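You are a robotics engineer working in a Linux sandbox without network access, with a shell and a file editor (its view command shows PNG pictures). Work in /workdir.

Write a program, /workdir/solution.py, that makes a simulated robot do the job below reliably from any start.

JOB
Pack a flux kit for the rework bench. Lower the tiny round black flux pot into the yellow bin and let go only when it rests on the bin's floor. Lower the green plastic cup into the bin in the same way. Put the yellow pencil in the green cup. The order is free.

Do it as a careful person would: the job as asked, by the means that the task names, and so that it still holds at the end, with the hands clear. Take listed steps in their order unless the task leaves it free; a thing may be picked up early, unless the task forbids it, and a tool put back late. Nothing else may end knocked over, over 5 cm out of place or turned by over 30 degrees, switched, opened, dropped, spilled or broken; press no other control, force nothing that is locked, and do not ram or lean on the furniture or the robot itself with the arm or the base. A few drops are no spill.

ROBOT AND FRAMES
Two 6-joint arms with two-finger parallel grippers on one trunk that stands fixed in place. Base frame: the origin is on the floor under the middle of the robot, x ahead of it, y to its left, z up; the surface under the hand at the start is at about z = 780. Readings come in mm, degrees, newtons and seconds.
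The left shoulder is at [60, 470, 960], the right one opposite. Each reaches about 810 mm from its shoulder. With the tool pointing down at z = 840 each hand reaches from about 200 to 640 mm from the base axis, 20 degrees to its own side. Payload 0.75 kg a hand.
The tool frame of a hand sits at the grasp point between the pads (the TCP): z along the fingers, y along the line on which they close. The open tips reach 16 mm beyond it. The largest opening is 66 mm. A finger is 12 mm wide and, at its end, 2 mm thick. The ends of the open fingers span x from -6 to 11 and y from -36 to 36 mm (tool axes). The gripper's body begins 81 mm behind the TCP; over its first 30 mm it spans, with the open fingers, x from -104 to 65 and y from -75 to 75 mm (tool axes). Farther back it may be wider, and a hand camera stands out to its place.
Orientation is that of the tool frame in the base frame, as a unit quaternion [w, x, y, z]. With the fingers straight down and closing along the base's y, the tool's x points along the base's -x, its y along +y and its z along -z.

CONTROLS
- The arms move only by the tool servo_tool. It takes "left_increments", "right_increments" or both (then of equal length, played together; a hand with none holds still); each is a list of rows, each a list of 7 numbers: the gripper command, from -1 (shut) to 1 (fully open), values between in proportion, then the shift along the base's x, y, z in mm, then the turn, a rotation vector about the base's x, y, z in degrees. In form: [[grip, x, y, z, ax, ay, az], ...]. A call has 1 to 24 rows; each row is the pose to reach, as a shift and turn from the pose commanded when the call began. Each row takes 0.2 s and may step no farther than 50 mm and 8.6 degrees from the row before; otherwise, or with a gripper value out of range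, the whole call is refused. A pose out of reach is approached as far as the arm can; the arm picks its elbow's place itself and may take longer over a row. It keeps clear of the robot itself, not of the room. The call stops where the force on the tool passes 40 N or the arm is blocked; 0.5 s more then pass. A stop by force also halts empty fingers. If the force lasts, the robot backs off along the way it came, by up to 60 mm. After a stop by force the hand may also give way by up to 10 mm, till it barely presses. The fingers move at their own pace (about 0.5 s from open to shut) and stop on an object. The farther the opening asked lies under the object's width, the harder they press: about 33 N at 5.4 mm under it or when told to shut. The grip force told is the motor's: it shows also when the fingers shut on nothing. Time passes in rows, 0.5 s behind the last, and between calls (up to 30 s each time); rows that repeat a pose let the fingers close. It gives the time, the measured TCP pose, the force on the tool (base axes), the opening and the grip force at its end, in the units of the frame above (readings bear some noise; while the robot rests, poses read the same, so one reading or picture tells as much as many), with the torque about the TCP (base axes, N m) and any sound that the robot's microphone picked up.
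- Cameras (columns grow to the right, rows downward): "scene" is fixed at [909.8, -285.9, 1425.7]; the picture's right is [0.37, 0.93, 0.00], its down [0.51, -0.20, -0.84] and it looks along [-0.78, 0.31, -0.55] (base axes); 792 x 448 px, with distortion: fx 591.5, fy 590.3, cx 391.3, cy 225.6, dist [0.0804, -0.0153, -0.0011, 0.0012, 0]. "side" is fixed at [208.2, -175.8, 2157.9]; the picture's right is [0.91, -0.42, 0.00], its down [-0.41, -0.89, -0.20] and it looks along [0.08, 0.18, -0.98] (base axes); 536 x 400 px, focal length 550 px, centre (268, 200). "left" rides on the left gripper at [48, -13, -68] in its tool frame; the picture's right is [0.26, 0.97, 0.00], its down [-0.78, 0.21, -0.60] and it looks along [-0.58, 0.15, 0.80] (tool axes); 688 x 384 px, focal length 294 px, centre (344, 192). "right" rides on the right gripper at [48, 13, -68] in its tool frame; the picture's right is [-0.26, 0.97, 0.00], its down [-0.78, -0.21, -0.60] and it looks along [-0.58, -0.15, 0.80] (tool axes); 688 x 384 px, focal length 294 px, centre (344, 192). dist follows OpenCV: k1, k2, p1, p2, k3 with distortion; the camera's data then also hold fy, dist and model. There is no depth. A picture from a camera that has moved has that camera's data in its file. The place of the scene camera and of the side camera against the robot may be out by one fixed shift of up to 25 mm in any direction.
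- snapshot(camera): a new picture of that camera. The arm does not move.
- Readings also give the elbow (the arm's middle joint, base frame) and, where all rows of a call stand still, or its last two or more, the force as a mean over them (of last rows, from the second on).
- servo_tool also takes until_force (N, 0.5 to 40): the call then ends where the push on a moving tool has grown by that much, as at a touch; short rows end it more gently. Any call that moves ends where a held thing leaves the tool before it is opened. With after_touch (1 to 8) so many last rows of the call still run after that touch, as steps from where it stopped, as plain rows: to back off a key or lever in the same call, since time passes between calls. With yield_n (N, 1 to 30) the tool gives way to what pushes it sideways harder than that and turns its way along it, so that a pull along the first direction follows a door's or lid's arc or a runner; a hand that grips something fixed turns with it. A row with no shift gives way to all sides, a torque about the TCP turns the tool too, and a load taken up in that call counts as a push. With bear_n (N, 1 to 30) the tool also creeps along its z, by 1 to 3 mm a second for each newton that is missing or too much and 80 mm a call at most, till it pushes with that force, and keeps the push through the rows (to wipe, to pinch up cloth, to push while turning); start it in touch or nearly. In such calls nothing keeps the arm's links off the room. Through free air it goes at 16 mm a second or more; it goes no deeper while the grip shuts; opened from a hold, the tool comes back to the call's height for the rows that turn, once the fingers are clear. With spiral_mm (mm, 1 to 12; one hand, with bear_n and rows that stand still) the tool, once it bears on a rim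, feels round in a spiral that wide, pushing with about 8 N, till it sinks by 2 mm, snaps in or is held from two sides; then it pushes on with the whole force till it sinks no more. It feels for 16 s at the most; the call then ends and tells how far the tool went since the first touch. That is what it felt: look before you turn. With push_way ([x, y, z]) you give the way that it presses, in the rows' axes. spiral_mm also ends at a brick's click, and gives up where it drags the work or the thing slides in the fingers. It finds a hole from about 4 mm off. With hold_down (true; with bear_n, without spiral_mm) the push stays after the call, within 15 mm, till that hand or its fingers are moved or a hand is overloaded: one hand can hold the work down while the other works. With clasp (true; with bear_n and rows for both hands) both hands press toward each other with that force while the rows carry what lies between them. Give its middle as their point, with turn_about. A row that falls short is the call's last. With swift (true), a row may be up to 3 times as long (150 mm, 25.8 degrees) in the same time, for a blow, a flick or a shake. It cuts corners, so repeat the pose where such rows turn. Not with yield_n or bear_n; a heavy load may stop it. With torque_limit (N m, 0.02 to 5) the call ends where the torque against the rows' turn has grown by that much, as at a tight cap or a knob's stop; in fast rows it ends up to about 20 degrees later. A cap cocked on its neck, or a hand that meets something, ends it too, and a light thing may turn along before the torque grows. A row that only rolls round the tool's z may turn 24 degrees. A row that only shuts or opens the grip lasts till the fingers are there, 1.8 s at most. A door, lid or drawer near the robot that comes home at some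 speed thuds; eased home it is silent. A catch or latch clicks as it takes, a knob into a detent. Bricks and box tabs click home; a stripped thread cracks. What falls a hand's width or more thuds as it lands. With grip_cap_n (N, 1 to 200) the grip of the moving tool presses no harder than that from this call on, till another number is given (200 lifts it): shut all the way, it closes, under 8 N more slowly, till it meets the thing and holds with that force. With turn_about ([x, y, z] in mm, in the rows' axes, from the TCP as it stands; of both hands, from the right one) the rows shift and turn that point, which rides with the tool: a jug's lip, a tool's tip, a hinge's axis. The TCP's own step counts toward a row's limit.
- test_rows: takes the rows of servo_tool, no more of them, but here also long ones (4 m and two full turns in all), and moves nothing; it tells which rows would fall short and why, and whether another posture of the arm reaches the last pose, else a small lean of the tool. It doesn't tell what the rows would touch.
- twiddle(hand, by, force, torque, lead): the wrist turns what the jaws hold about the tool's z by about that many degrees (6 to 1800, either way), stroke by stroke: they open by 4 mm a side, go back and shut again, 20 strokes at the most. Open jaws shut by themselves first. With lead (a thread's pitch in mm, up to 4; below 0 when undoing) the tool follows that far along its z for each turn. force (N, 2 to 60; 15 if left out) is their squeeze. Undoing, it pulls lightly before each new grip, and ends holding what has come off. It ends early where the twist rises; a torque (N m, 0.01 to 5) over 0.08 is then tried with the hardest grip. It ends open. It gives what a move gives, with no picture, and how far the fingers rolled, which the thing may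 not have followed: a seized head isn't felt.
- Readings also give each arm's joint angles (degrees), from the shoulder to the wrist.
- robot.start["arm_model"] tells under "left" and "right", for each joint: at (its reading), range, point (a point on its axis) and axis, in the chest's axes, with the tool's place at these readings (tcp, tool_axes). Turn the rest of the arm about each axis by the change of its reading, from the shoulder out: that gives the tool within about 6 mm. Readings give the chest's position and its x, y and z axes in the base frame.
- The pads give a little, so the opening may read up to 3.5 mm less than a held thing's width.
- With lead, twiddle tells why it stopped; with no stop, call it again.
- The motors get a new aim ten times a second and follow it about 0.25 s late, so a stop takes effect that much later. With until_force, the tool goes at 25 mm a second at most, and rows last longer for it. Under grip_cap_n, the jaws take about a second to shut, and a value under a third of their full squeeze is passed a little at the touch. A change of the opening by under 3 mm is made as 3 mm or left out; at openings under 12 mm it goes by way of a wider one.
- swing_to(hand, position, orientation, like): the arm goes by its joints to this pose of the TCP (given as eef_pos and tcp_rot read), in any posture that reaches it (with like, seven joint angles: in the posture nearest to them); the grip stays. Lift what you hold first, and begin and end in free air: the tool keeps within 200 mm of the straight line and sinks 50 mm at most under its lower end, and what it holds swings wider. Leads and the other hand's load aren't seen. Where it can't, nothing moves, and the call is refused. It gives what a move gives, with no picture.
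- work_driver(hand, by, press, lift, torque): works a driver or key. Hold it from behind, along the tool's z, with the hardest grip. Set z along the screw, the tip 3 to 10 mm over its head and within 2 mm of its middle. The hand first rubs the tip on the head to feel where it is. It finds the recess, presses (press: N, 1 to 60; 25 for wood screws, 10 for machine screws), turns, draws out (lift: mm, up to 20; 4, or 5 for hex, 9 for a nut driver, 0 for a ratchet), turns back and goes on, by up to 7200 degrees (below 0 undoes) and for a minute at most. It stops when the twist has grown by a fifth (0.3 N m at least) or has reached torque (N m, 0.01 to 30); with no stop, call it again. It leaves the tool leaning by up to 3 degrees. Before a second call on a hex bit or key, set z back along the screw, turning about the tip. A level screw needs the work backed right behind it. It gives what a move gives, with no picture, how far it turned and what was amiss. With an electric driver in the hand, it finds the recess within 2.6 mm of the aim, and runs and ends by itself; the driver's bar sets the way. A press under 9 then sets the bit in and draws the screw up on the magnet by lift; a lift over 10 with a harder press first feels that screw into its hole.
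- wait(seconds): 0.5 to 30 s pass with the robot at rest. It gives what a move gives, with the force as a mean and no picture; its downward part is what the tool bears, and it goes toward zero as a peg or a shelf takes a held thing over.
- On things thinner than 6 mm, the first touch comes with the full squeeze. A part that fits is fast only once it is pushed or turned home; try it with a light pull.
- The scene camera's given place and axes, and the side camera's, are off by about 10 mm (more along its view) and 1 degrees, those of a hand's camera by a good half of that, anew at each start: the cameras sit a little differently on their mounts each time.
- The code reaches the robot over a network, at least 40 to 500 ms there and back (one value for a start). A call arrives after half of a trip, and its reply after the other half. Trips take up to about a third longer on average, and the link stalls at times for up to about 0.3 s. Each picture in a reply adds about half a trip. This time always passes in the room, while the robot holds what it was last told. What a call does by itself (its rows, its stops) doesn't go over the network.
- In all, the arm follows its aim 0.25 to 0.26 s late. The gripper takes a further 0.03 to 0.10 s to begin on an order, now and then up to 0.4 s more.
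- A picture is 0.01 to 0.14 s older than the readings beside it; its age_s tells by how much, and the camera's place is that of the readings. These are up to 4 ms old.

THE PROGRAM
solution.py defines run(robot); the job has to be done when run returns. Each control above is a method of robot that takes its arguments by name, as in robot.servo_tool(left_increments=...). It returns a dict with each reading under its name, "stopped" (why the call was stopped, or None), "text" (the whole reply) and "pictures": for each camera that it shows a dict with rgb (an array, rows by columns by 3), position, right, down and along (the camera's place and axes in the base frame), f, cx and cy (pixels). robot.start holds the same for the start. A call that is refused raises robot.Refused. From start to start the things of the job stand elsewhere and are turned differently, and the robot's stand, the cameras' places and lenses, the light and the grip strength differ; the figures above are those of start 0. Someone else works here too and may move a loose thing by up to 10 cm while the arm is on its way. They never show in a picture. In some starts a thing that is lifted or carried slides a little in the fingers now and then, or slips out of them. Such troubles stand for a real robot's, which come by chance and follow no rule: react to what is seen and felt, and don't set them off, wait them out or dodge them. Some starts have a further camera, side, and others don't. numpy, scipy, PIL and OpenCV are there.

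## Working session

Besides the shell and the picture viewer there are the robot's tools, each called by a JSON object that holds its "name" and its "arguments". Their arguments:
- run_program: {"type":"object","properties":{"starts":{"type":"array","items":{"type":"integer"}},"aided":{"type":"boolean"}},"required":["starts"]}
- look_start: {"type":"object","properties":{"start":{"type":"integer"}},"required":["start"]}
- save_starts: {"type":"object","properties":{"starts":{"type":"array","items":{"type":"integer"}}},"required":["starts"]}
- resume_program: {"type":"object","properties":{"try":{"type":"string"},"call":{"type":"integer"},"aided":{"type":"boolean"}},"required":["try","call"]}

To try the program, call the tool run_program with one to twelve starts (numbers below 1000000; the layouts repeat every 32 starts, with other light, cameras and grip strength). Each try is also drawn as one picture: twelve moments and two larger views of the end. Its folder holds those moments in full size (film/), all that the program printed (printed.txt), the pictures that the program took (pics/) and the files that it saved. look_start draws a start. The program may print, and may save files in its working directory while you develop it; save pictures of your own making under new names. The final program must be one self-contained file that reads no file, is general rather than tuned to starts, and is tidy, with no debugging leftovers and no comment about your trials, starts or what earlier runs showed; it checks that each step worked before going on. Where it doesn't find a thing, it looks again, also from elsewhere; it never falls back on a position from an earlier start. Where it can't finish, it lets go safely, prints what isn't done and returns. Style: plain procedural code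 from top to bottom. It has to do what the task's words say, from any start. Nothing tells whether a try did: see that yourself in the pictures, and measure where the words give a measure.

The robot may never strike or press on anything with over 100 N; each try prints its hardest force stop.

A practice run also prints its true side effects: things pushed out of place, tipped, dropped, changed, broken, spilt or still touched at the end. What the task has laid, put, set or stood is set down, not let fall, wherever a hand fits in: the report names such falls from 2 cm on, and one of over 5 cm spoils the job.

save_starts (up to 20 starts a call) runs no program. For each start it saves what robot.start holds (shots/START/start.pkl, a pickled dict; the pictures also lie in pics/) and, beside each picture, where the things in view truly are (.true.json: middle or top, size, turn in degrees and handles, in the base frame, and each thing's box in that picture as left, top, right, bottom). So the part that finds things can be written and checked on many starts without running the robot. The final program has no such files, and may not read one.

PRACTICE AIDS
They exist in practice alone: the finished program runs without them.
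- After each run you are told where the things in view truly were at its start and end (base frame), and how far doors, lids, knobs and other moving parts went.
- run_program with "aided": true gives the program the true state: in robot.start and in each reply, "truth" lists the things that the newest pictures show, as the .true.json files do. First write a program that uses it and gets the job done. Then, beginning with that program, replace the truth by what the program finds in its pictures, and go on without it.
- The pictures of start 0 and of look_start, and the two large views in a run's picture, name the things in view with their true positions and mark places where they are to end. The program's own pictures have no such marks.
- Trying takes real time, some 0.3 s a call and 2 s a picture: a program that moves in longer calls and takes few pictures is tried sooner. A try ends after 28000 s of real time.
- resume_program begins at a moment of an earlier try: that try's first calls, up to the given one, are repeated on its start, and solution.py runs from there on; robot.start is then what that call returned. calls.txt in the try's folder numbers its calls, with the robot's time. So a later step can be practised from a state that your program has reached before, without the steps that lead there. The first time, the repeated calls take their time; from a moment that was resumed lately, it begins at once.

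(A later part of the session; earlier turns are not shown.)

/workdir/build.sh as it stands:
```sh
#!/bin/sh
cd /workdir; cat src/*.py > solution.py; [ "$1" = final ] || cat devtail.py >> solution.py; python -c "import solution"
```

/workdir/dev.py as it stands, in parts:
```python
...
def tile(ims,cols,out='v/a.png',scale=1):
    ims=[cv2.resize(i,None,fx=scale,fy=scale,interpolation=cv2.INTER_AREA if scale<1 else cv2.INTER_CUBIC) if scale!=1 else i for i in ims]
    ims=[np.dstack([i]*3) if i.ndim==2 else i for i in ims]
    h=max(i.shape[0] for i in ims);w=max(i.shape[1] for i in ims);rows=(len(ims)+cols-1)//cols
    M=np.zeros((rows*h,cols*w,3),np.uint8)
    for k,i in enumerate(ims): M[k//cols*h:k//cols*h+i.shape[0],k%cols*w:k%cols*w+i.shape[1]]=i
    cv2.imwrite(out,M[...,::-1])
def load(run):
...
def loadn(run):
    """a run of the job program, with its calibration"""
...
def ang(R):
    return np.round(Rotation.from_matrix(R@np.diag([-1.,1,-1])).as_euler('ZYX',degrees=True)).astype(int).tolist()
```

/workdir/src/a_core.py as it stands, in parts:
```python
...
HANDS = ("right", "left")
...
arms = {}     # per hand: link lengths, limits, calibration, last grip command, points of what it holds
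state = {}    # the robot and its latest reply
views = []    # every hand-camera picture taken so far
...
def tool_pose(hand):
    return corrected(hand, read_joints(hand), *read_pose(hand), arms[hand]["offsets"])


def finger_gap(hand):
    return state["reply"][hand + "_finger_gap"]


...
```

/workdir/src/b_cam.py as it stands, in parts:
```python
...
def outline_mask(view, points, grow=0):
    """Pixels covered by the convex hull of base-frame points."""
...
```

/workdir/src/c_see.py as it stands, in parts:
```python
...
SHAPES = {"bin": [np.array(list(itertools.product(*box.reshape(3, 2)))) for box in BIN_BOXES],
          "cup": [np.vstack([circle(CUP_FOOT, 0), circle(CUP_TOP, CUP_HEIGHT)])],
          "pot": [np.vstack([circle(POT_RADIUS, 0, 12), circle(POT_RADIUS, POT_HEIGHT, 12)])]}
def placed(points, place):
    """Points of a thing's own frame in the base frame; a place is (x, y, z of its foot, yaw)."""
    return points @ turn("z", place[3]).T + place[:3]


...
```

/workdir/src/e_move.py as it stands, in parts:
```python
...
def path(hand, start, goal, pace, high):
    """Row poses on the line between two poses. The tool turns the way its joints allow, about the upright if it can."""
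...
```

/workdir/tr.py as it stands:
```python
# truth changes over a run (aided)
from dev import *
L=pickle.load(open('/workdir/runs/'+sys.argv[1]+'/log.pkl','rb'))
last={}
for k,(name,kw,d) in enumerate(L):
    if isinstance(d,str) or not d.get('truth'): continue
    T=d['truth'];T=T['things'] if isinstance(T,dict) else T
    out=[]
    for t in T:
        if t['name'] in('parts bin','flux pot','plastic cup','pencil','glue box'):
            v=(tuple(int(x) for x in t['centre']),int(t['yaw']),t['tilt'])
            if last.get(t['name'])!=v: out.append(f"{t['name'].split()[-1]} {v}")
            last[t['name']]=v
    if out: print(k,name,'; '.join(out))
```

```bash
cd /workdir && cat > ev.py <<'EOF'
# notable true events of aided runs: things that move while not held, or slide in the hand
from dev import *
def events(run):
    L=pickle.load(open(run+'/log.pkl','rb'));E=pickle.load(open(run+'/end.pkl','rb'))
    arms.update(E['arms']);last={};out=[];prev=None
    def where(k):
        return '/'.join(n['f'] for n in E['notes'] if n['c0']<=k<n.get('c1',1e9) and n['f']!='glide')
    for k,(name,kw,d) in enumerate(L):
        if isinstance(d,str): out.append(f'  {k} {d[:150]}');continue
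        if 'left_eef_pos' not in d: continue
        state['reply']=d
        if d.get('stopped'): out.append(f"  {k} {where(k)} STOP {d['stopped'][:110]}")
        snd=[l for l in d.get('text','').split('\n') if 'sound' in l or 'heard' in l]
        if snd: out.append(f"  {k} {snd}")
        T=d.get('truth') or [];T=T['things'] if isinstance(T,dict) else T
        for t in T:
            nm=t['name'].split()[-1]
            if t['name'] not in('parts bin','flux pot','plastic cup','pencil','glue box'): continue
            c=np.array(t['centre']);rel={h:(c-tool_pose(h)[1])@tool_pose(h)[0] for h in HANDS}
            held=[h for h in HANDS if np.linalg.norm(rel[h])<75 and finger_gap(h)<24 and nm not in('bin','box') and (nm=='pot')==(finger_gap(h)>15)]
            if nm in last:
                c0,rel0,held0,t0,k0=last[nm]
                if held and held0:
                    h=held[0]
                    if np.linalg.norm(rel[h]-rel0[h])>4: out.append(f"  {k} {where(k)}: {nm} in hand {rel0[h].round()}->{rel[h].round()} tilt {t0['tilt']}->{t['tilt']} gap {finger_gap(h)}")
                elif np.linalg.norm(c-c0)>2.5 or abs(t['tilt']-t0['tilt'])>4:
                    out.append(f"  {k} {where(k)}: {nm} {c0.astype(int).tolist()}->{c.astype(int).tolist()} yaw {t0['yaw']:.0f}->{t['yaw']:.0f} tilt {t0['tilt']}->{t['tilt']}"+(f' (last seen {k0})' if k-k0>2 else ''))
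            last[nm]=(c,rel,held,t,k)
    return out
for r in sys.argv[1:]:
    for run in sorted(glob.glob('/workdir/runs/'+r)):
        print(run.split('/')[-1]);print('\n'.join(events(run)))
EOF
python ev.py '008_*'
```

```text
008_start10
  69 pack_pot/lower: pot [254, -275, 789]->[256, -327, 789] yaw -112->-109 tilt 0->0
  70 pack_pot/look: pot [256, -327, 789]->[257, -355, 789] yaw -109->-109 tilt 0->0
  161 pack_pencil/locate/travel: pencil in hand [-15.  -7.  44.]->[-21.  -2.  38.] tilt 2->66 gap 6.2
  164 pack_pencil/travel: pencil in hand [-21.  -2.  39.]->[-13.  -7.  41.] tilt 66->69 gap 6.2
  165 pack_pencil/travel: pencil in hand [-13.  -7.  41.]->[-9.  2. 43.] tilt 69->68 gap 6.2
  166 pack_pencil/travel: pencil in hand [-9.  2. 43.]->[-13.   6.  41.] tilt 68->64 gap 6.2
  177 pack_pencil/lower: cup in hand [-23.   9.  70.]->[-20.   8.  56.] tilt 0->0 gap 6.2
  178 pack_pencil/lower: cup in hand [-20.   8.  56.]->[-18.   7.  50.] tilt 0->0 gap 6.2
  179 pack_pencil/lower: cup in hand [-18.   7.  50.]->[-17.   8.  44.] tilt 0->0 gap 6.2
  183 pack_pencil/set_gap: pencil in hand [-13.   7.  41.]->[-18.   5.  53.] tilt 67->64 gap 14.0
  207 pack_cup/set_gap: pencil in hand [ 17. -23.  59.]->[ 13. -25.  59.] tilt 64->58 gap 3.1
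  214 pack_cup/travel: cup in hand [  6. -25.  47.]->[ 11. -24.  44.] tilt 4->5 gap 3.1
  214 pack_cup/travel: pencil in hand [ 10. -25.  59.]->[ 15. -23.  57.] tilt 57->57 gap 3.1
  238 pack_cup/set_gap: cup [371, -92, 839]->[375, -92, 837] yaw 55->56 tilt 5->0
  238 pack_cup/set_gap: pencil [372, -93, 826]->[375, -93, 824] yaw 26->31 tilt 57->62
  241 pack_cup/rise: cup [375, -92, 837]->[370, -89, 837] yaw 56->69 tilt 0->0
  241 pack_cup/rise: pencil [375, -93, 824]->[370, -90, 824] yaw 31->43 tilt 62->62
008_start11
  86 pack_pot/locate/travel: pot in hand [ 8. -0. 10.]->[ 7.  4. 11.] tilt 2->36 gap 19.1
  89 pack_pot/travel: pot in hand [ 7.  4. 11.]->[ 6. -4. 11.] tilt 36->26 gap 19.1
  90 pack_pot/travel: pot in hand [ 6. -4. 11.]->[-2. -4. 11.] tilt 26->16 gap 19.1
  91 pack_pot/travel: pot in hand [-2. -4. 11.]->[-1.  5. 12.] tilt 16->2 gap 19.1
  176 pack_cup/set_gap: cup [370, -17, 839]->[375, -16, 837] yaw 134->135 tilt 4->0
008_start3
  86 pack_pot/locate/travel: pot in hand [ 2.  8. 12.]->[-1.  6. 11.] tilt 3->35 gap 18.9
  89 pack_pot/travel: pot in hand [-2.  7. 11.]->[ 8.  4. 12.] tilt 35->20 gap 18.9
  90 pack_pot/travel: pot in hand [ 8.  4. 12.]->[ 5. -8. 11.] tilt 20->1 gap 18.9
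  160 pack_pencil/travel: pencil in hand [-9. -3. 33.]->[-7.  1. 34.] tilt 68->63 gap 5.9
  171 pack_pencil/lower: cup in hand [-22.   2.  64.]->[-19.   2.  53.] tilt 0->0 gap 5.9
  172 pack_pencil/lower: cup in hand [-19.   2.  53.]->[-18.   1.  45.] tilt 0->0 gap 5.9
  173 pack_pencil/lower: cup in hand [-18.   1.  45.]->[-14.   1.  38.] tilt 0->0 gap 5.9
  177 pack_pencil/set_gap: pencil in hand [-8.  2. 34.]->[-2.  6. 45.] tilt 67->67 gap 13.9
  208 pack_cup/travel: cup in hand [ 37. -29.  30.]->[ 35. -24.  31.] tilt 4->4 gap 5.6
  208 pack_cup/travel: pencil in hand [ 51. -30.  28.]->[ 49. -24.  29.] tilt 67->63 gap 5.6
  231 pack_cup/set_gap: cup [447, -84, 839]->[451, -84, 837] yaw 85->84 tilt 5->1
  231 pack_cup/set_gap: pencil [452, -96, 832]->[455, -96, 830] yaw -80->-72 tilt 66->65
008_start4
  80 pack_pot/set_gap: pot [361, -214, 789]->[359, -217, 789] yaw 133->135 tilt 0->0
  89 pack_pot/travel: pot in hand [ 7. -7. 11.]->[ 0. -1. 12.] tilt 35->11 gap 19.1
  90 pack_pot/travel: pot in hand [ 0. -1. 12.]->[-2.  1.  9.] tilt 11->3 gap 18.3
  111 pack_pot/set_gap: pot [435, 17, 797]->[427, 17, 793] yaw 78->78 tilt 0->0
  111 pack_pot/set_gap: bin [447, -23, 843]->[439, -23, 843] yaw -88->-87 tilt 0->0
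  114 pack_pot/rise: pot [427, 17, 793]->[423, 13, 793] yaw 78->79 tilt 0->0
  114 pack_pot/rise: bin [439, -23, 843]->[435, -26, 843] yaw -87->-87 tilt 0->0
  167 pack_pencil/lower: cup in hand [-32.  -2.  56.]->[-29.  -2.  50.] tilt 0->0 gap 6.4
  168 pack_pencil/lower: cup in hand [-29.  -2.  50.]->[-26.  -2.  44.] tilt 0->0 gap 6.4
  169 pack_pencil/lower: cup in hand [-26.  -2.  44.]->[-24.  -2.  39.] tilt 0->0 gap 6.4
  172 pack_pencil/set_gap: pencil in hand [-21.  -2.  41.]->[-28.  -4.  51.] tilt 66->64 gap 14.2
  203 pack_cup/travel: cup in hand [25. 28. 42.]->[26. 32. 43.] tilt 1->6 gap 4.9
  224 pack_cup/set_gap: cup [487, -18, 840]->[487, -27, 838] yaw 21->0 tilt 7->2
  224 pack_cup/set_gap: pencil [487, -19, 827]->[486, -27, 825] yaw -37->-61 tilt 76->75
008_start5
  84 pack_pot/locate/travel: pot in hand [-4. 14. 14.]->[-11.  -5.  13.] tilt 3->16 gap 18.9
  85 pack_pot/locate/travel: pot in hand [-11.  -5.  13.]->[  5. -11.  13.] tilt 16->30 gap 18.9
  86 pack_pot/locate/travel: pot in hand [  5. -11.  13.]->[ 7. -9. 14.] tilt 30->34 gap 18.9
  89 pack_pot/travel: pot in hand [ 8. -9. 14.]->[-8. -7. 13.] tilt 34->17 gap 18.9
  90 pack_pot/travel: pot in hand [-8. -7. 13.]->[-8.  7. 16.] tilt 17->2 gap 18.9
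  153 pack_pencil/locate/travel STOP stopped in row 7 (left hand): the held thing left the tool; the commanded pose is now the measured one
  153 ['heard: thud, thud, thud']
  153 pack_pencil/locate/travel: pencil [256, 325, 946]->[120, 180, 43] yaw 137->30 tilt 35->2
  154 pack_pencil/locate/look: pencil [120, 180, 43]->[120, 180, 49] yaw 30->30 tilt 2->0
  166 pack_pencil/lower: cup [350, 90, 833]->[331, 138, 833] yaw -20->-20 tilt 0->0
  200 pack_cup/set_gap: cup in hand [ 21. -33.  48.]->[ 18. -37.  46.] tilt 0->8 gap 3.1
  206 pack_cup/travel: cup in hand [ 19. -37.  46.]->[ 26. -42.  41.] tilt 7->7 gap 2.9
  228 pack_cup/set_gap: cup [348, -77, 840]->[353, -74, 838] yaw 44->36 tilt 8->2
  231 pack_cup/rise: cup [353, -74, 838]->[350, -77, 837] yaw 36->37 tilt 2->0
008_start6
  86 pack_pot/locate/travel: pot in hand [ 4.  5. 14.]->[-1.  1. 13.] tilt 3->33 gap 18.9
  89 pack_pot/travel: pot in hand [ 0.  2. 13.]->[ 4.  3. 15.] tilt 33->18 gap 18.9
  90 pack_pot/travel: pot in hand [ 4.  3. 15.]->[ 6. -2. 13.] tilt 18->1 gap 18.9
  171 pack_cup/set_gap: cup [313, -61, 839]->[314, -57, 837] yaw 116->116 tilt 4->0
008_start7
  87 pack_pot/locate/travel: pot in hand [ 6.  6. 11.]->[3. 3. 9.] tilt 1->35 gap 19.0
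  90 pack_pot/travel: pot in hand [3. 4. 9.]->[ 9.  3. 10.] tilt 35->21 gap 19.0
  91 pack_pot/travel: pot in hand [ 9.  3. 10.]->[ 7. -4.  9.] tilt 21->1 gap 19.0
  154 pack_pencil/locate/travel: pencil in hand [-19.   2.  37.]->[-20.  -3.  36.] tilt 2->27 gap 6.0
  155 pack_pencil/locate/travel: pencil in hand [-20.  -3.  36.]->[-16.  -2.  36.] tilt 27->47 gap 6.0
  161 pack_pencil/travel: pencil in hand [-18.  -3.  36.]->[-21.  -0.  35.] tilt 61->66 gap 6.0
  174 pack_pencil/lower: cup in hand [-35.   1.  57.]->[-31.   2.  50.] tilt 0->0 gap 6.0
  175 pack_pencil/lower: cup in hand [-31.   2.  50.]->[-29.   1.  45.] tilt 0->0 gap 6.0
  176 pack_pencil/lower: cup in hand [-29.   1.  45.]->[-27.   1.  40.] tilt 0->0 gap 6.0
  179 pack_pencil/set_gap: pencil in hand [-20.   1.  34.]->[-31.   2.  52.] tilt 67->54 gap 14.0
  208 pack_cup/rise STOP stopped in row 2 (right hand): the force on the tool passed its limit at 40 N (the readings are from after the
  233 pack_cup/set_gap: cup [428, -44, 840]->[431, -45, 837] yaw -24->-29 tilt 8->0
  233 pack_cup/set_gap: pencil [428, -41, 827]->[431, -44, 824] yaw -98->-113 tilt 61->54
  236 pack_cup/rise: cup [431, -46, 837]->[428, -48, 837] yaw -29->-29 tilt 0->0
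  236 pack_cup/rise: pencil [431, -44, 824]->[427, -47, 824] yaw -113->-112 tilt 54->54
008_start9
  86 pack_pot/locate/travel: pot in hand [ 8. -5. 10.]->[ 9. -1. 12.] tilt 2->36 gap 19.1
  89 pack_pot/travel: pot in hand [ 9. -1. 13.]->[ 2. -5. 12.] tilt 36->18 gap 19.1
  90 pack_pot/travel: pot in hand [ 2. -5. 12.]->[-3. -2. 14.] tilt 18->3 gap 19.1
  151 pack_pencil/locate/travel: pencil in hand [-15.   1.  39.]->[-13.  -2.  44.] tilt 2->65 gap 6.3
  166 pack_pencil/lower: cup in hand [-27.   0.  56.]->[-25.   0.  49.] tilt 0->0 gap 6.3
  167 pack_pencil/lower: cup in hand [-25.   0.  49.]->[-22.   1.  44.] tilt 0->0 gap 6.3
  168 pack_pencil/lower: cup in hand [-22.   1.  44.]->[-19.   1.  40.] tilt 0->0 gap 6.3
  171 pack_pencil/set_gap: pencil in hand [-15.  -0.  43.]->[-11.   1.  51.] tilt 70->73 gap 14.2
  194 pack_cup/set_gap: cup [464, 248, 833]->[466, 250, 833] yaw 65->65 tilt 0->0
  194 pack_cup/set_gap: pencil [472, 256, 825]->[466, 252, 820] yaw -146->-146 tilt 73->66
  195 pack_cup/set_gap: cup in hand [ 33. -22.  35.]->[ 34. -27.  32.] tilt 0->4 gap 6.1
  195 pack_cup/set_gap: pencil in hand [ 43. -20.  44.]->[ 44. -26.  41.] tilt 66->60 gap 6.1
  227 pack_cup/set_gap: cup [365, -133, 840]->[361, -135, 838] yaw 92->90 tilt 8->4
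  227 pack_cup/set_gap: pencil [364, -133, 827]->[361, -135, 825] yaw -116->-117 tilt 60->61
  230 pack_cup/rise: cup [361, -135, 839]->[361, -138, 837] yaw 91->92 tilt 4->0
  230 pack_cup/rise: pencil [361, -135, 825]->[362, -137, 824] yaw -115->-116 tilt 61->66
```

```bash
cd /workdir && python tl.py 008_start5 139 156 -g; python tr.py 008_start5 | awk '$1>=144 && $1<=170'; echo; python tl.py 008_start4 76 114 | grep -v look; python tr.py 008_start4 | awk '$1>=76 && $1<=114'; python tl.py 008_start10 64 72 -g; python tl.py 008_start5 162 168 -g;  python tl.py 008_start7 200 210 -g; python - <<'EOF'
import sys; sys.path.insert(0,'/workdir')
from dev import *
ims=[]
for run,ks in (('008_start4',range(19,27)),('008_start5',range(29,33)),('008_start10',(18,19,20))):
  loadn(run)
  for k in ks:
    im=views[k]['rgb'][0:260,170:520].copy();cv2.putText(im,f"{run[9:]}:{k} c{views[k]['call']}",(5,20),0,.6,(0,255,255),2);ims.append(im)
tile(ims,5,scale=1)
EOF
```

```text
  139 glide to [288, 292, 798] err [-0.2, 0.4, -0.9] rot [0.0, 0.1, -0.1] F [-5, 4, 4] 
 140 look view30 gap 34.0
 142 set_gap [15] gap 14.9 at [288.0, 291.1, 795.9] 
 143 touch_down 4 steps at [287.4, 291.6, 795.0] F [-3, 3, -2] ->True
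 147 set_gap [0] gap 6.1 at [287.4, 291.6, 795.0] 
 148 look view31 gap 6.1
 150 rise at [288, 291, 959] [-44, 42, 0] 
  150 glide to [287, 292, 966] err [0.2, -0.9, -7.1] rot [0.9, 1.3, -0.2] F [-2, 1, -10] 
 151 look view32 gap 5.0
 153 locate ['left', 'cup'] -> True 
  153 travel at [295, 256, 965] [-71, 37, -1] stopped in row 7 (left hand): the held thing left the tool; the commanded pose is now the measured one
   153 rise at [288, 291, 959] [-44, 42, 0] 
   153 glide to [327, 100, 986] err [-31.5, 156.1, -20.5] rot [21.3, -13.4, 108.3] F [3, -4, 3] stopped in row 7 (left hand): the held thing left the tool; the commanded pose is now the measured one
  154 look view33 gap 0.0
  156 find ['cup'] -> None 
  156 travel at [329, 101, 1003] [-180, 15, 1] 
   156 rise at [295, 256, 965] [-71, 37, -1] 
   156 glide to [328, 102, 997] err [0.9, -1.2, 6.0] rot [-0.9, 0.3, 0.1] F [-7, 8, -5] 
147 servo_tool pencil ((256, 325, 784), 136, 0)
150 servo_tool pencil ((256, 325, 946), 137, 35)
152 snapshot pencil ((256, 325, 947), 137, 35)
153 servo_tool pencil ((120, 180, 43), 30, 2)
154 wait pencil ((120, 180, 49), 30, 0)
166 servo_tool cup ((331, 138, 833), -20, 0)

 79 set_gap [28, 0] gap 19.1 at [355.9, -221.1, 800.9] 
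 86 locate ['right', 'bin'] -> True 
  86 travel at [432, -50, 982] [-164, 15, -2] 
  89 find ['bin'] -> [440.3, -27.7, 780.0, 267.3] 
 89 travel at [438, 10, 944] [87, -18, 1] 
 93 lower h=4 err [0.1, 0.3, -1.2] rot [0.2, 0.0, -0.1] F [3, 3, 7] ->True
 102 touch_down 7 steps at [436.5, 12.7, 805.1] F [5, 4, 3] ->True
 111 set_gap [46.0] gap 45.8 at [437.5, 11.9, 805.0] 
80 servo_tool pot ((359, -217, 789), 135, 0)
83 servo_tool pot ((358, -217, 946), 134, 2)
84 wait pot ((358, -217, 948), 134, 2)
86 servo_tool pot ((439, -41, 973), -177, 35)
87 wait pot ((439, -40, 973), -177, 35)
89 servo_tool pot ((423, -11, 949), 101, 11)
90 servo_tool pot ((437, 15, 936), 77, 3)
91 wait pot ((437, 15, 935), 77, 3)
93 servo_tool pot ((436, 16, 923), 77, 1)
94 servo_tool pot ((433, 16, 898), 78, 1)
95 servo_tool pot ((434, 17, 889), 78, 0)
96 servo_tool pot ((436, 17, 877), 78, 1)
97 servo_tool pot ((436, 15, 845), 78, 1)
98 servo_tool pot ((435, 16, 828), 78, 1)
99 servo_tool pot ((436, 15, 817), 78, 1)
100 servo_tool pot ((436, 15, 809), 78, 1)
101 servo_tool pot ((435, 16, 801), 78, 0)
102 servo_tool pot ((435, 16, 800), 78, 0)
103 servo_tool pot ((435, 16, 798), 78, 0)
104 servo_tool pot ((435, 16, 797), 78, 0)
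107 servo_tool pot ((435, 17, 797), 78, 0)
111 servo_tool pot ((427, 17, 793), 78, 0); bin ((439, -23, 843), -87, 0)
114 servo_tool pot ((423, 13, 793), 79, 0); bin ((435, -26, 843), -87, 0)
 64 lower h=45 err [0.5, -0.2, -0.2] rot [0.2, -0.2, -0.3] F [4, 1, 7] ->True
  64 glide to [257, -278, 953] err [0.9, 1.0, 2.0] rot [0.1, 0.4, 0.5] F [-4, -4, 1] 
  65 glide to [257, -278, 928] err [2.2, 1.8, 2.3] rot [0.2, -1.0, 0.1] F [3, 0, 7] 
  66 glide to [257, -278, 903] err [-1.4, -0.0, 0.7] rot [-0.2, 0.2, 0.2] F [2, 2, 7] 
  67 glide to [257, -278, 883] err [0.2, -0.5, -0.3] rot [0.2, 0.3, 0.1] F [2, 3, 6] 
  68 glide to [257, -278, 863] err [0.8, 0.0, 0.3] rot [0.0, -0.3, -0.3] F [4, 2, 6] 
  69 glide to [257, -278, 848] err [0.5, -0.2, -0.2] rot [0.2, -0.2, -0.3] F [4, 1, 7] 
 70 look view19 gap 45.9
 72 lower h=0 err [-1.2, -0.9, -0.9] rot [-0.1, 0.3, -0.3] F [1, -1, 6] ->True
  72 glide to [257, -278, 833] err [-0.2, 0.3, 0.1] rot [-0.0, -0.0, 0.1] F [3, 2, 7] 
 163 lower h=45 err [0.2, 0.6, -0.2] rot [-0.1, -0.4, -0.1] F [3, -3, 7] ->True
  163 glide to [343, 75, 982] err [-1.2, 1.6, 1.6] rot [0.3, 0.1, 0.5] F [16, -16, 2] 
  164 glide to [343, 75, 962] err [-0.7, 2.1, 10.0] rot [-1.0, -0.7, -0.4] F [8, -8, 5] 
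  165 glide to [343, 75, 942] err [2.1, 0.3, 9.0] rot [-0.8, -0.5, 0.6] F [3, -2, 6] 
  166 glide to [343, 75, 927] err [0.2, 0.6, -0.2] rot [-0.1, -0.4, -0.1] F [3, -3, 7] 
 167 look view36 gap 0.0
  200 glide to [327, 159, 881] err [0.9, -0.2, 0.6] rot [0.3, -0.1, -0.2] F [3, 7, 7] 
 201 look view40 gap 36.0
 203 set_gap [14, 0] gap 5.5 at [327.4, 157.8, 878.3] 
 205 look view41 gap 5.5
 207 rise at [324, 150, 1040] [84, -39, -6] stopped in row 2 (right hand): the force on the tool passed its limit at 40 N (the readings are from after the stop); the commanded pose is now the measured one
  207 glide to [325, 153, 1053] err [-1.0, -0.2, -33.0] rot [-3.0, 1.3, 0.3] F [-4, -6, -10] 
  208 glide to [325, 153, 1053] err [-1.3, -2.5, -12.5] rot [-1.2, 0.7, 0.1] F [-13, -26, -10] stopped in row 2 (right hand): the force on the tool passed its limit at 40 N (the readings are from after the stop); the commanded pose is now the measured one
 209 look view42 gap 5.2
```

View /workdir/v/a.png

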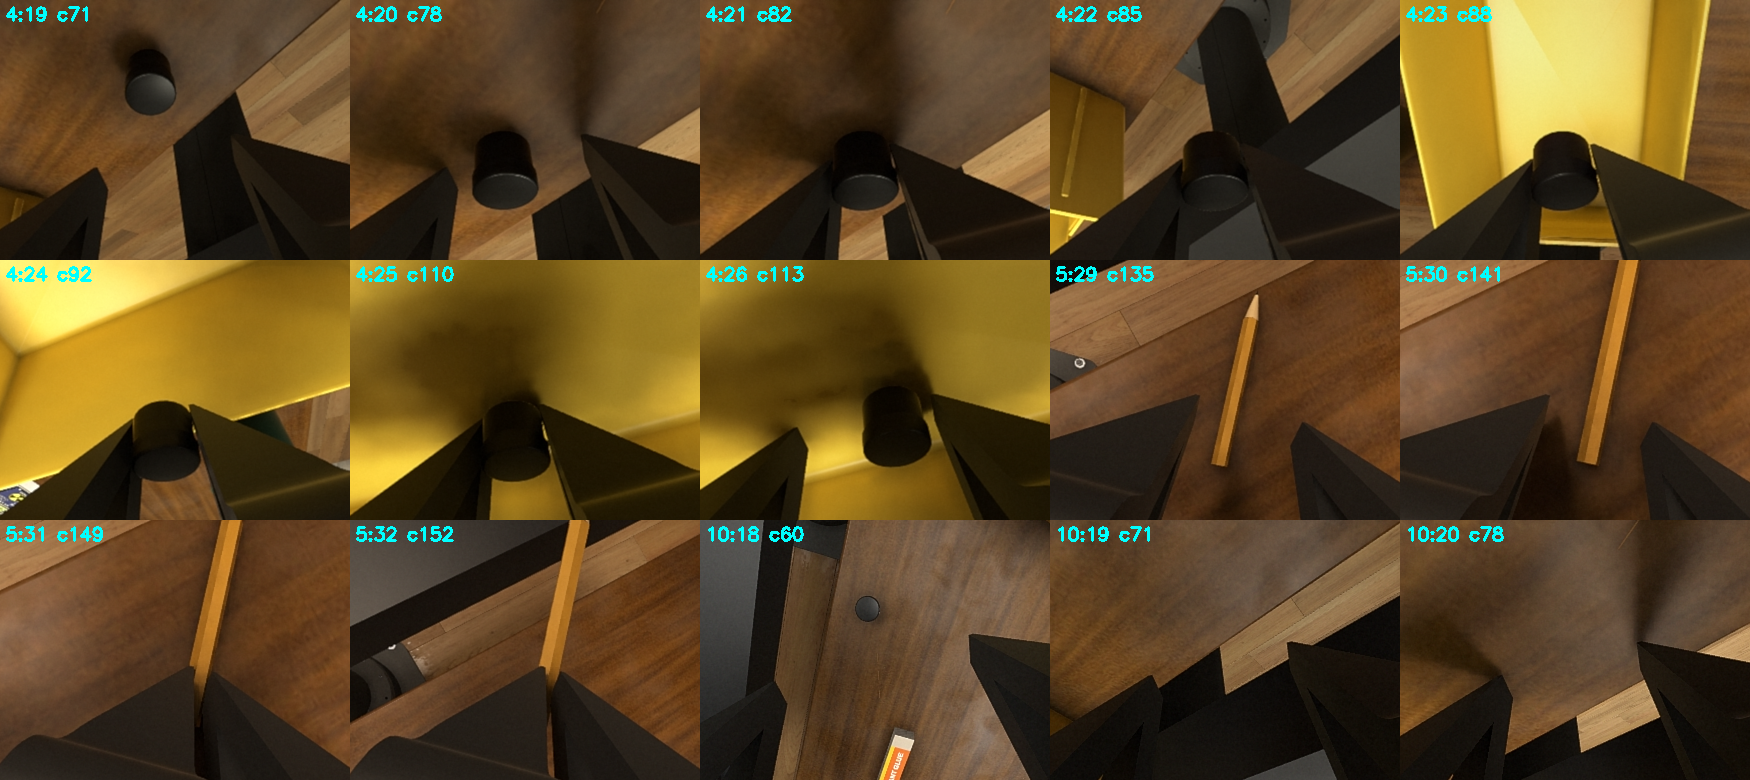

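```bash
cd /workdir && cat > solution.py <<'EOF'
import numpy as np
def show(tag,d):
    T=d.get('truth') or [];T=T['things'] if isinstance(T,dict) else T
    t=[t for t in T if t['name']=='pencil']
    print(tag,d['time'],np.round(d['left_eef_pos']).tolist(),d['left_finger_gap'],d['left_grasp_force'],(t[0]['centre'],t[0]['yaw'],t[0]['tilt']) if t else None,(d['stopped'] or '')[:50])
def run(robot):
    robot.snapshot(camera='left')
    for k in range(8):
        show('up',robot.servo_tool(left_increments=[[-1,0,0,12 if k<4 else 35,0,0,0]]))
    for k in range(4): show('wait',robot.wait(seconds=2))
    for k in range(4): show('side',robot.servo_tool(left_increments=[[-1,12,0,0,0,0,0],[-1,25,0,0,0,0,0]]))
    for k in range(4): show('turn',robot.servo_tool(left_increments=[[-1,0,0,0,0,0,-5*i] for i in range(1,7)]))
EOF
```

```text
(no output)
```

{"name": "resume_program", "arguments": {"try": "008_start5", "call": 147, "aided": true}}

```text
start 5: the program ran to its end; ended at 257 s after 21 calls; force stops 0; side effects: pencil is still touched; picture: runs/009_start5/film.png
truly, at the start (base frame, mm): flux pot middle [456.0, -379.0, 789.0], turned -22.0 degrees; parts bin middle [355.0, -133.0, 843.0], turned -173.0 degrees; plastic cup middle [350.0, 90.0, 833.0], turned -20.0 degrees; pencil middle [256.0, 325.0, 784.0], turned 137.0 degrees; glue box middle [320.0, -418.0, 789.0], turned -90.0 degrees; build list middle [560.0, -7.0, 780.0], its own corners [[518.0, 105.0, 780.0], [489.0, -103.0, 780.0], [603.0, -119.0, 780.0], [632.0, 89.0, 780.0]], 100% lying open; antistatic brush middle [569.0, -325.0, 786.0], turned 0.0 degrees; top gift box lid middle [732.0, -195.0, 945.0], turned to -0.0 degrees (shut 0.0, open 150.0); circuit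 board middle [540.0, -400.0, 790.0], turned -90.0 degrees; open watch head middle [540.0, -400.0, 789.0], turned -90.0 degrees
truly, at the end (base frame, mm): flux pot middle [396.0, -133.0, 793.0], turned 19.0 degrees; parts bin middle [355.0, -133.0, 843.0], turned -173.0 degrees; plastic cup middle [350.0, 90.0, 833.0], turned -20.0 degrees; pencil middle [430.0, 305.0, 966.0], turned 16.0 degrees; test jig power switch middle [545.0, 391.0, 827.0], slid to 0.0 (shut 0.0, open 12.0); test jig erase button middle [584.0, 341.0, 821.0], slid to -0.0 (shut 0.0, open 2.0); test jig test button middle [584.0, 385.0, 821.0], slid to -0.0 (shut 0.0, open 2.0); test jig flash button middle [584.0, 429.0, 821.0], slid to -0.0 (shut 0.0, open 2.0); test jig middle [615.0, 385.0, 809.0], turned -90.0 degrees; test jig clamp middle [667.0, 415.0, 837.0], turned to -0.0 degrees (shut 0.0, open 100.0); glue box middle [320.0, -418.0, 789.0], turned -90.0 degrees; first part of the stud strap middle [682.0, 133.0, 796.0], turned to -0.3 degrees (shut -40.0, open 40.0); wristwatch middle [671.0, 98.0, 802.0], turned -90.0 degrees; build list middle [560.0, -7.0, 780.0], its own corners [[518.0, 105.0, 780.0], [489.0, -103.0, 780.0], [603.0, -119.0, 780.0], [632.0, 89.0, 780.0]], 100% lying open; charger middle [565.0, 615.0, 797.0], turned -90.0 degrees; first part of the holed strap middle [694.0, 72.0, 796.0], turned to 0.3 degrees (shut -40.0, open 40.0)
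truly, parts that move: top gift box lid turns from 0 (shut) to 150 (open) degrees: -0 at the start, -0 to -0 on the way, -0 at the end; middle gift box lid turns from 0 (shut) to 150 (open) degrees: -0 at the start, -0 to -0 on the way, -0 at the end; bottom gift box lid turns from 0 (shut) to 150 (open) degrees: -0 at the start, -0 to -0 on the way, -0 at the end; first part of the holed strap turns from -40 (shut) to 40 (open) degrees: 0.3 at the start, 0.3 to 0.3 on the way, 0.3 at the end; test jig power switch slides from 0 (shut) to 12 (open) mm: 0 at the start, 0 to 0 on the way, 0 at the end; test jig test button slides from 0 (shut) to 2 (open) mm: -0 at the start, -0 to -0 on the way, -0 at the end; test jig erase button slides from 0 (shut) to 2 (open) mm: -0 at the start, -0 to -0 on the way, -0 at the end; test jig flash button slides from 0 (shut) to 2 (open) mm: -0 at the start, -0 to -0 on the way, -0 at the end
up 229.4 [288.0, 299.0, 802.0] 6.1 32.8 ([254.0, 326.0, 790.0], 136.0, 1) 
up 230.2 [287.0, 299.0, 813.0] 6.1 33.0 ([254.0, 326.0, 801.0], 137.0, 1) 
up 231.0 [287.0, 299.0, 825.0] 6.1 32.8 ([253.0, 326.0, 813.0], 137.0, 1) 
up 231.8 [286.0, 300.0, 837.0] 5.2 33.5 ([252.0, 327.0, 827.0], 137.0, 28) 
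up 232.8 [286.0, 300.0, 873.0] 5.5 33.1 ([252.0, 327.0, 862.0], 137.0, 28) 
up 233.6 [287.0, 299.0, 907.0] 5.5 33.0 ([253.0, 327.0, 896.0], 137.0, 28) 
up 234.4 [289.0, 298.0, 942.0] 5.5 33.2 ([256.0, 326.0, 931.0], 137.0, 28) 
up 235.2 [289.0, 297.0, 978.0] 5.5 32.6 ([256.0, 325.0, 967.0], 137.0, 28) 
wait 237.8 [290.0, 297.0, 979.0] 5.5 32.9 ([257.0, 325.0, 969.0], 137.0, 28) 
wait 240.5 [290.0, 296.0, 980.0] 5.5 33.3 ([257.0, 325.0, 969.0], 137.0, 28) 
wait 243.1 [290.0, 296.0, 981.0] 5.5 33.0 ([257.0, 324.0, 970.0], 137.0, 28) 
wait 245.7 [290.0, 296.0, 981.0] 5.5 32.6 ([257.0, 324.0, 970.0], 137.0, 28) 
side 246.7 [314.0, 297.0, 988.0] 5.5 33.0 ([281.0, 325.0, 973.0], 136.0, 30) 
side 247.7 [338.0, 297.0, 987.0] 5.5 33.2 ([306.0, 326.0, 972.0], 136.0, 30) 
side 248.7 [363.0, 296.0, 986.0] 5.5 32.3 ([330.0, 325.0, 972.0], 136.0, 30) 
side 249.7 [388.0, 296.0, 987.0] 5.5 33.0 ([356.0, 325.0, 972.0], 136.0, 30) 
turn 251.5 [392.0, 295.0, 976.0] 5.5 33.0 ([378.0, 335.0, 962.0], 107.0, 28) 
turn 253.3 [391.0, 295.0, 977.0] 5.5 33.0 ([399.0, 336.0, 963.0], 77.0, 29) 
turn 255.1 [392.0, 296.0, 979.0] 5.5 33.2 ([419.0, 326.0, 963.0], 47.0, 30) 
turn 256.9 [392.0, 294.0, 980.0] 5.5 32.5 ([430.0, 305.0, 966.0], 16.0, 31)
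```

```bash
cd /workdir && ./build.sh && cat > t16.py <<'EOF'
from dev import *
RUNS=sorted(glob.glob('/workdir/runs/00[78]_*'))
ims=[]
for run in RUNS:
    L,E=loadn(run)
    N=E['notes']
    k=[n for n in N if n['f']=='pack_cup'][0]
    ks=[int(n['r'][4:]) for n in N if n['f']=='look' and n['c0']>=k['c0']]
    fs=[(n['r'] is not None,round(n['debug'][0],2)) for n in N if n['f']=='find' and n['a'][0]=='cup' and n['c0']>=k['c0']]
    pl=[n for n in N if n['f']=='locate' and n['c0']>=k['c0']][0]
    print(run[-11:],ks,fs,pl['a'][0],[ang(n['pose'][0]) for n in N if n['f']=='lower' and n['c0']>=k['c0']][0])
    for j in (0,1,5,6,8):
        im=views[ks[j]]['rgb'].copy();cv2.putText(im,f"{run[-7:]}:{ks[j]}",(5,30),0,1,(0,255,255),2);ims.append(im)
tile(ims,5,scale=0.5)
EOF
python t16.py
```

```text
/007_start1 [38, 39, 40, 41, 42, 43, 44, 45, 46, 47, 48] [(True, 0.67), (False, 0.37), (False, 0.35), (False, 0.39)] right [64, -41, -7]
/007_start2 [38, 39, 40, 41, 42, 43, 44, 45, 46] [(True, 0.6), (True, 0.63)] right [73, -31, -6]
008_start10 [40, 41, 42, 43, 44, 45, 46, 47, 48] [(True, 0.9), (True, 0.63)] right [111, -15, -5]
008_start11 [29, 30, 31, 32, 33, 34, 35, 36, 37] [(True, 0.97), (True, 0.97)] left [-151, -15, 5]
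/008_start3 [38, 39, 40, 41, 42, 43, 44, 45, 46] [(True, 0.63), (True, 0.78)] right [75, -40, -7]
/008_start4 [38, 39, 40, 41, 42, 43, 44, 45, 46] [(True, 0.89), (True, 0.83)] left [-133, -30, 6]
/008_start5 [39, 40, 41, 42, 43, 44, 45, 46, 47] [(True, 0.84), (True, 0.91)] right [93, -29, -6]
/008_start6 [29, 30, 31, 32, 33, 34, 35, 36, 37] [(True, 0.96), (True, 0.95)] right [63, -30, -6]
/008_start7 [38, 39, 40, 41, 42, 43, 44, 45, 46] [(True, 0.54), (True, 0.49)] right [84, -40, -7]
/008_start9 [38, 39, 40, 41, 42, 43, 44, 45, 46] [(True, 0.87), (True, 0.84)] left [-75, -40, -7]
```

View /workdir/v/a.png

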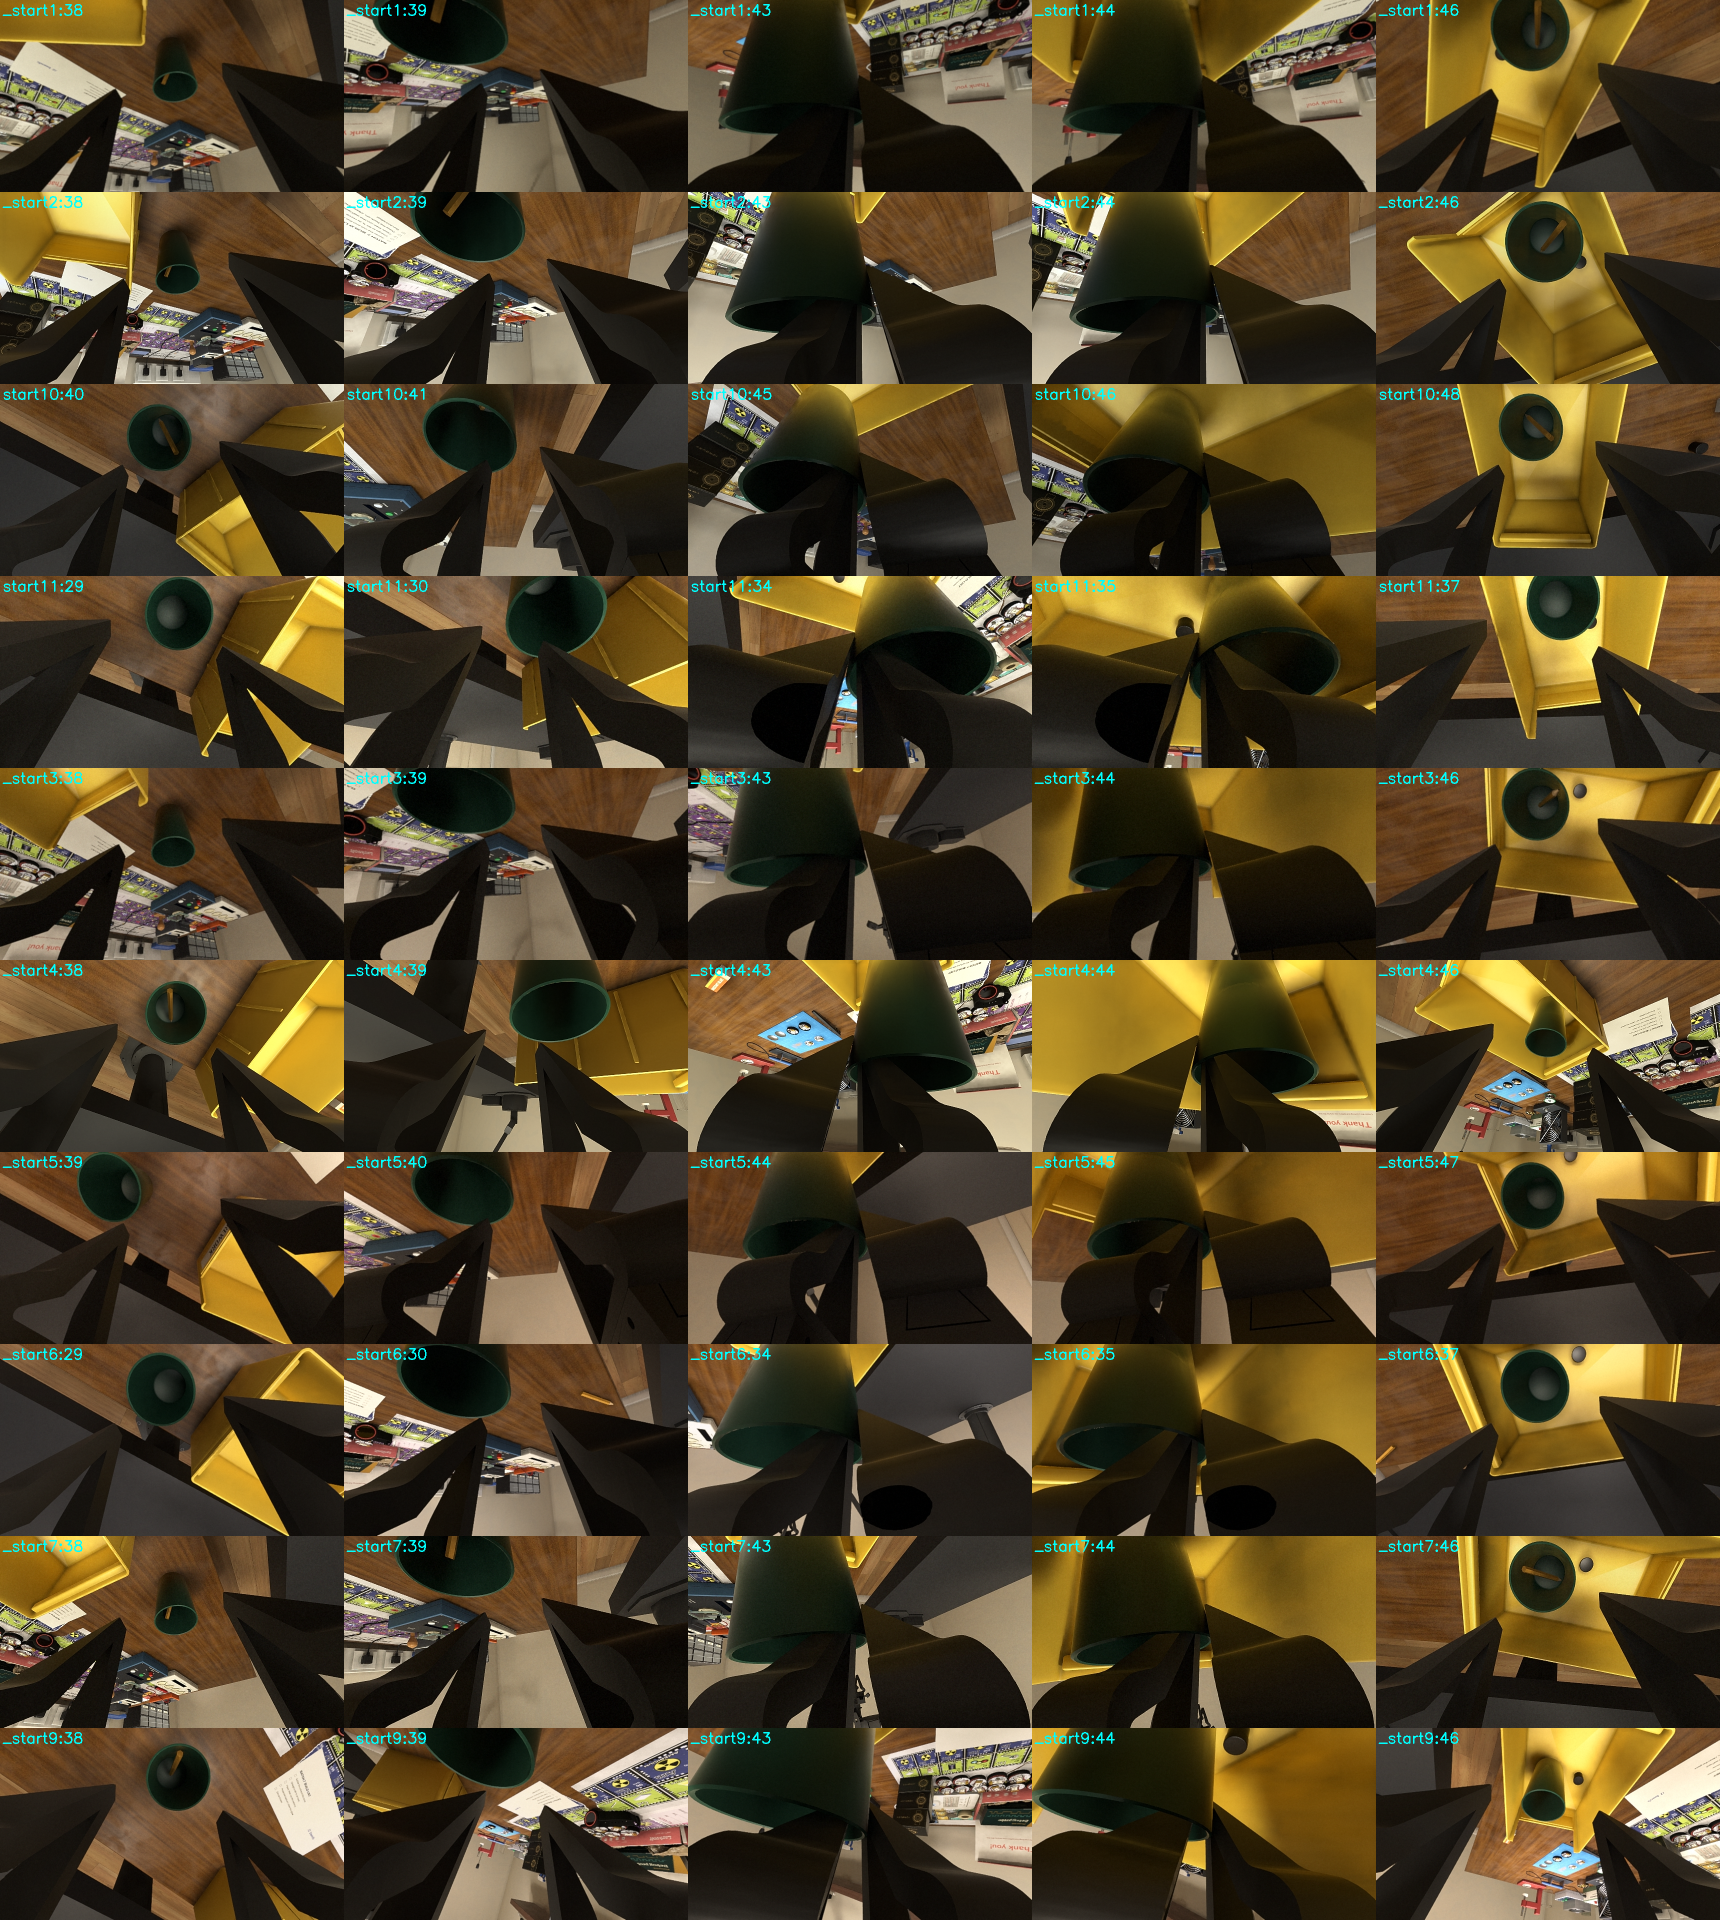

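```bash
cd /workdir && cat > t17.py <<'EOF'
from dev import *
RUNS=sorted(glob.glob('/workdir/runs/00[78]_*'))
def feats(v):
    r,g,b=np.moveaxis(cv2.GaussianBlur(v['rgb'].astype(np.float32),(0,0),.7),-1,0)
    return np.dstack([np.log((r+4)/(g+4)),np.log((g+4)/(b+4)),r,g])
er=lambda m,k:cv2.erode(m.astype(np.uint8),np.ones((k,k),np.uint8))>0
for run in RUNS:
    L,E=loadn(run);N=E['notes'];W=E['world']
    k=[n for n in N if n['f']=='pack_cup'][0]
    ks=[int(n['r'][4:]) for n in N if n['f']=='look' and n['c0']>=k['c0']]
    v=views[ks[8]];F=feats(v)
    cup=W['cup'].copy()
    if run.endswith('007_start1'): cup[:2]=407,-168
    m=er(outline_mask(v,placed(SHAPES['cup'][0],cup)),9)&v['free']
    b=er(outline_mask(v,placed(np.vstack(SHAPES['bin']),W['bin'])),25)&v['free']&~outline_mask(v,placed(SHAPES['cup'][0],cup),12)
    q=lambda x:' '.join(str(np.round(np.percentile(x[:,i],[10,50,90]),2 if i<2 else 0)) for i in range(3))
    print(run[-7:],'cup',q(F[m]),'| bin',q(F[b]))
EOF
python t17.py
```

```text
_start1 cup [-0.18 -0.01  0.1 ] [0.19 0.75 0.95] [18. 27. 45.] | bin [0.18 0.26 0.32] [0.8  1.33 1.6 ] [ 95. 144. 205.]
_start2 cup [-0.23 -0.09  0.11] [0.15 0.6  0.83] [24. 29. 55.] | bin [0.18 0.25 0.33] [0.59 1.29 1.57] [101. 133. 178.]
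start10 cup [-0.26 -0.09  0.09] [0.13 0.57 0.79] [20. 30. 55.] | bin [0.16 0.23 0.31] [0.76 1.25 1.63] [ 99. 143. 217.]
start11 cup [-0.69 -0.54 -0.14] [0.14 0.36 0.49] [13. 18. 56.] | bin [0.07 0.22 0.29] [0.52 1.26 1.5 ] [ 81. 186. 240.]
_start3 cup [-0.33 -0.17  0.03] [0.16 0.5  0.71] [17. 22. 49.] | bin [0.17 0.32 0.39] [0.65 1.34 1.74] [ 98. 133. 239.]
_start4 cup [-0.44 -0.12  0.16] [0.45 0.77 1.35] [15. 22. 76.] | bin [0.07 0.25 0.36] [0.77 1.34 1.55] [107. 181. 255.]
_start5 cup [-0.62 -0.47 -0.07] [0.2  0.45 0.57] [10. 13. 38.] | bin [0.2  0.34 0.44] [0.64 0.96 1.69] [ 96. 160. 252.]
_start6 cup [-0.68 -0.55 -0.12] [0.13 0.37 0.43] [10. 15. 44.] | bin [0.1  0.3  0.38] [0.55 1.26 1.59] [101. 143. 255.]
_start7 cup [-0.19 -0.02  0.17] [0.21 0.67 0.88] [24. 36. 52.] | bin [0.14 0.29 0.36] [0.7  1.37 1.72] [102. 147. 239.]
_start9 cup [-0.4  -0.11  0.21] [0.4  0.62 1.31] [20. 27. 81.] | bin [0.06 0.28 0.34] [0.67 1.26 1.48] [155. 194. 255.]
```

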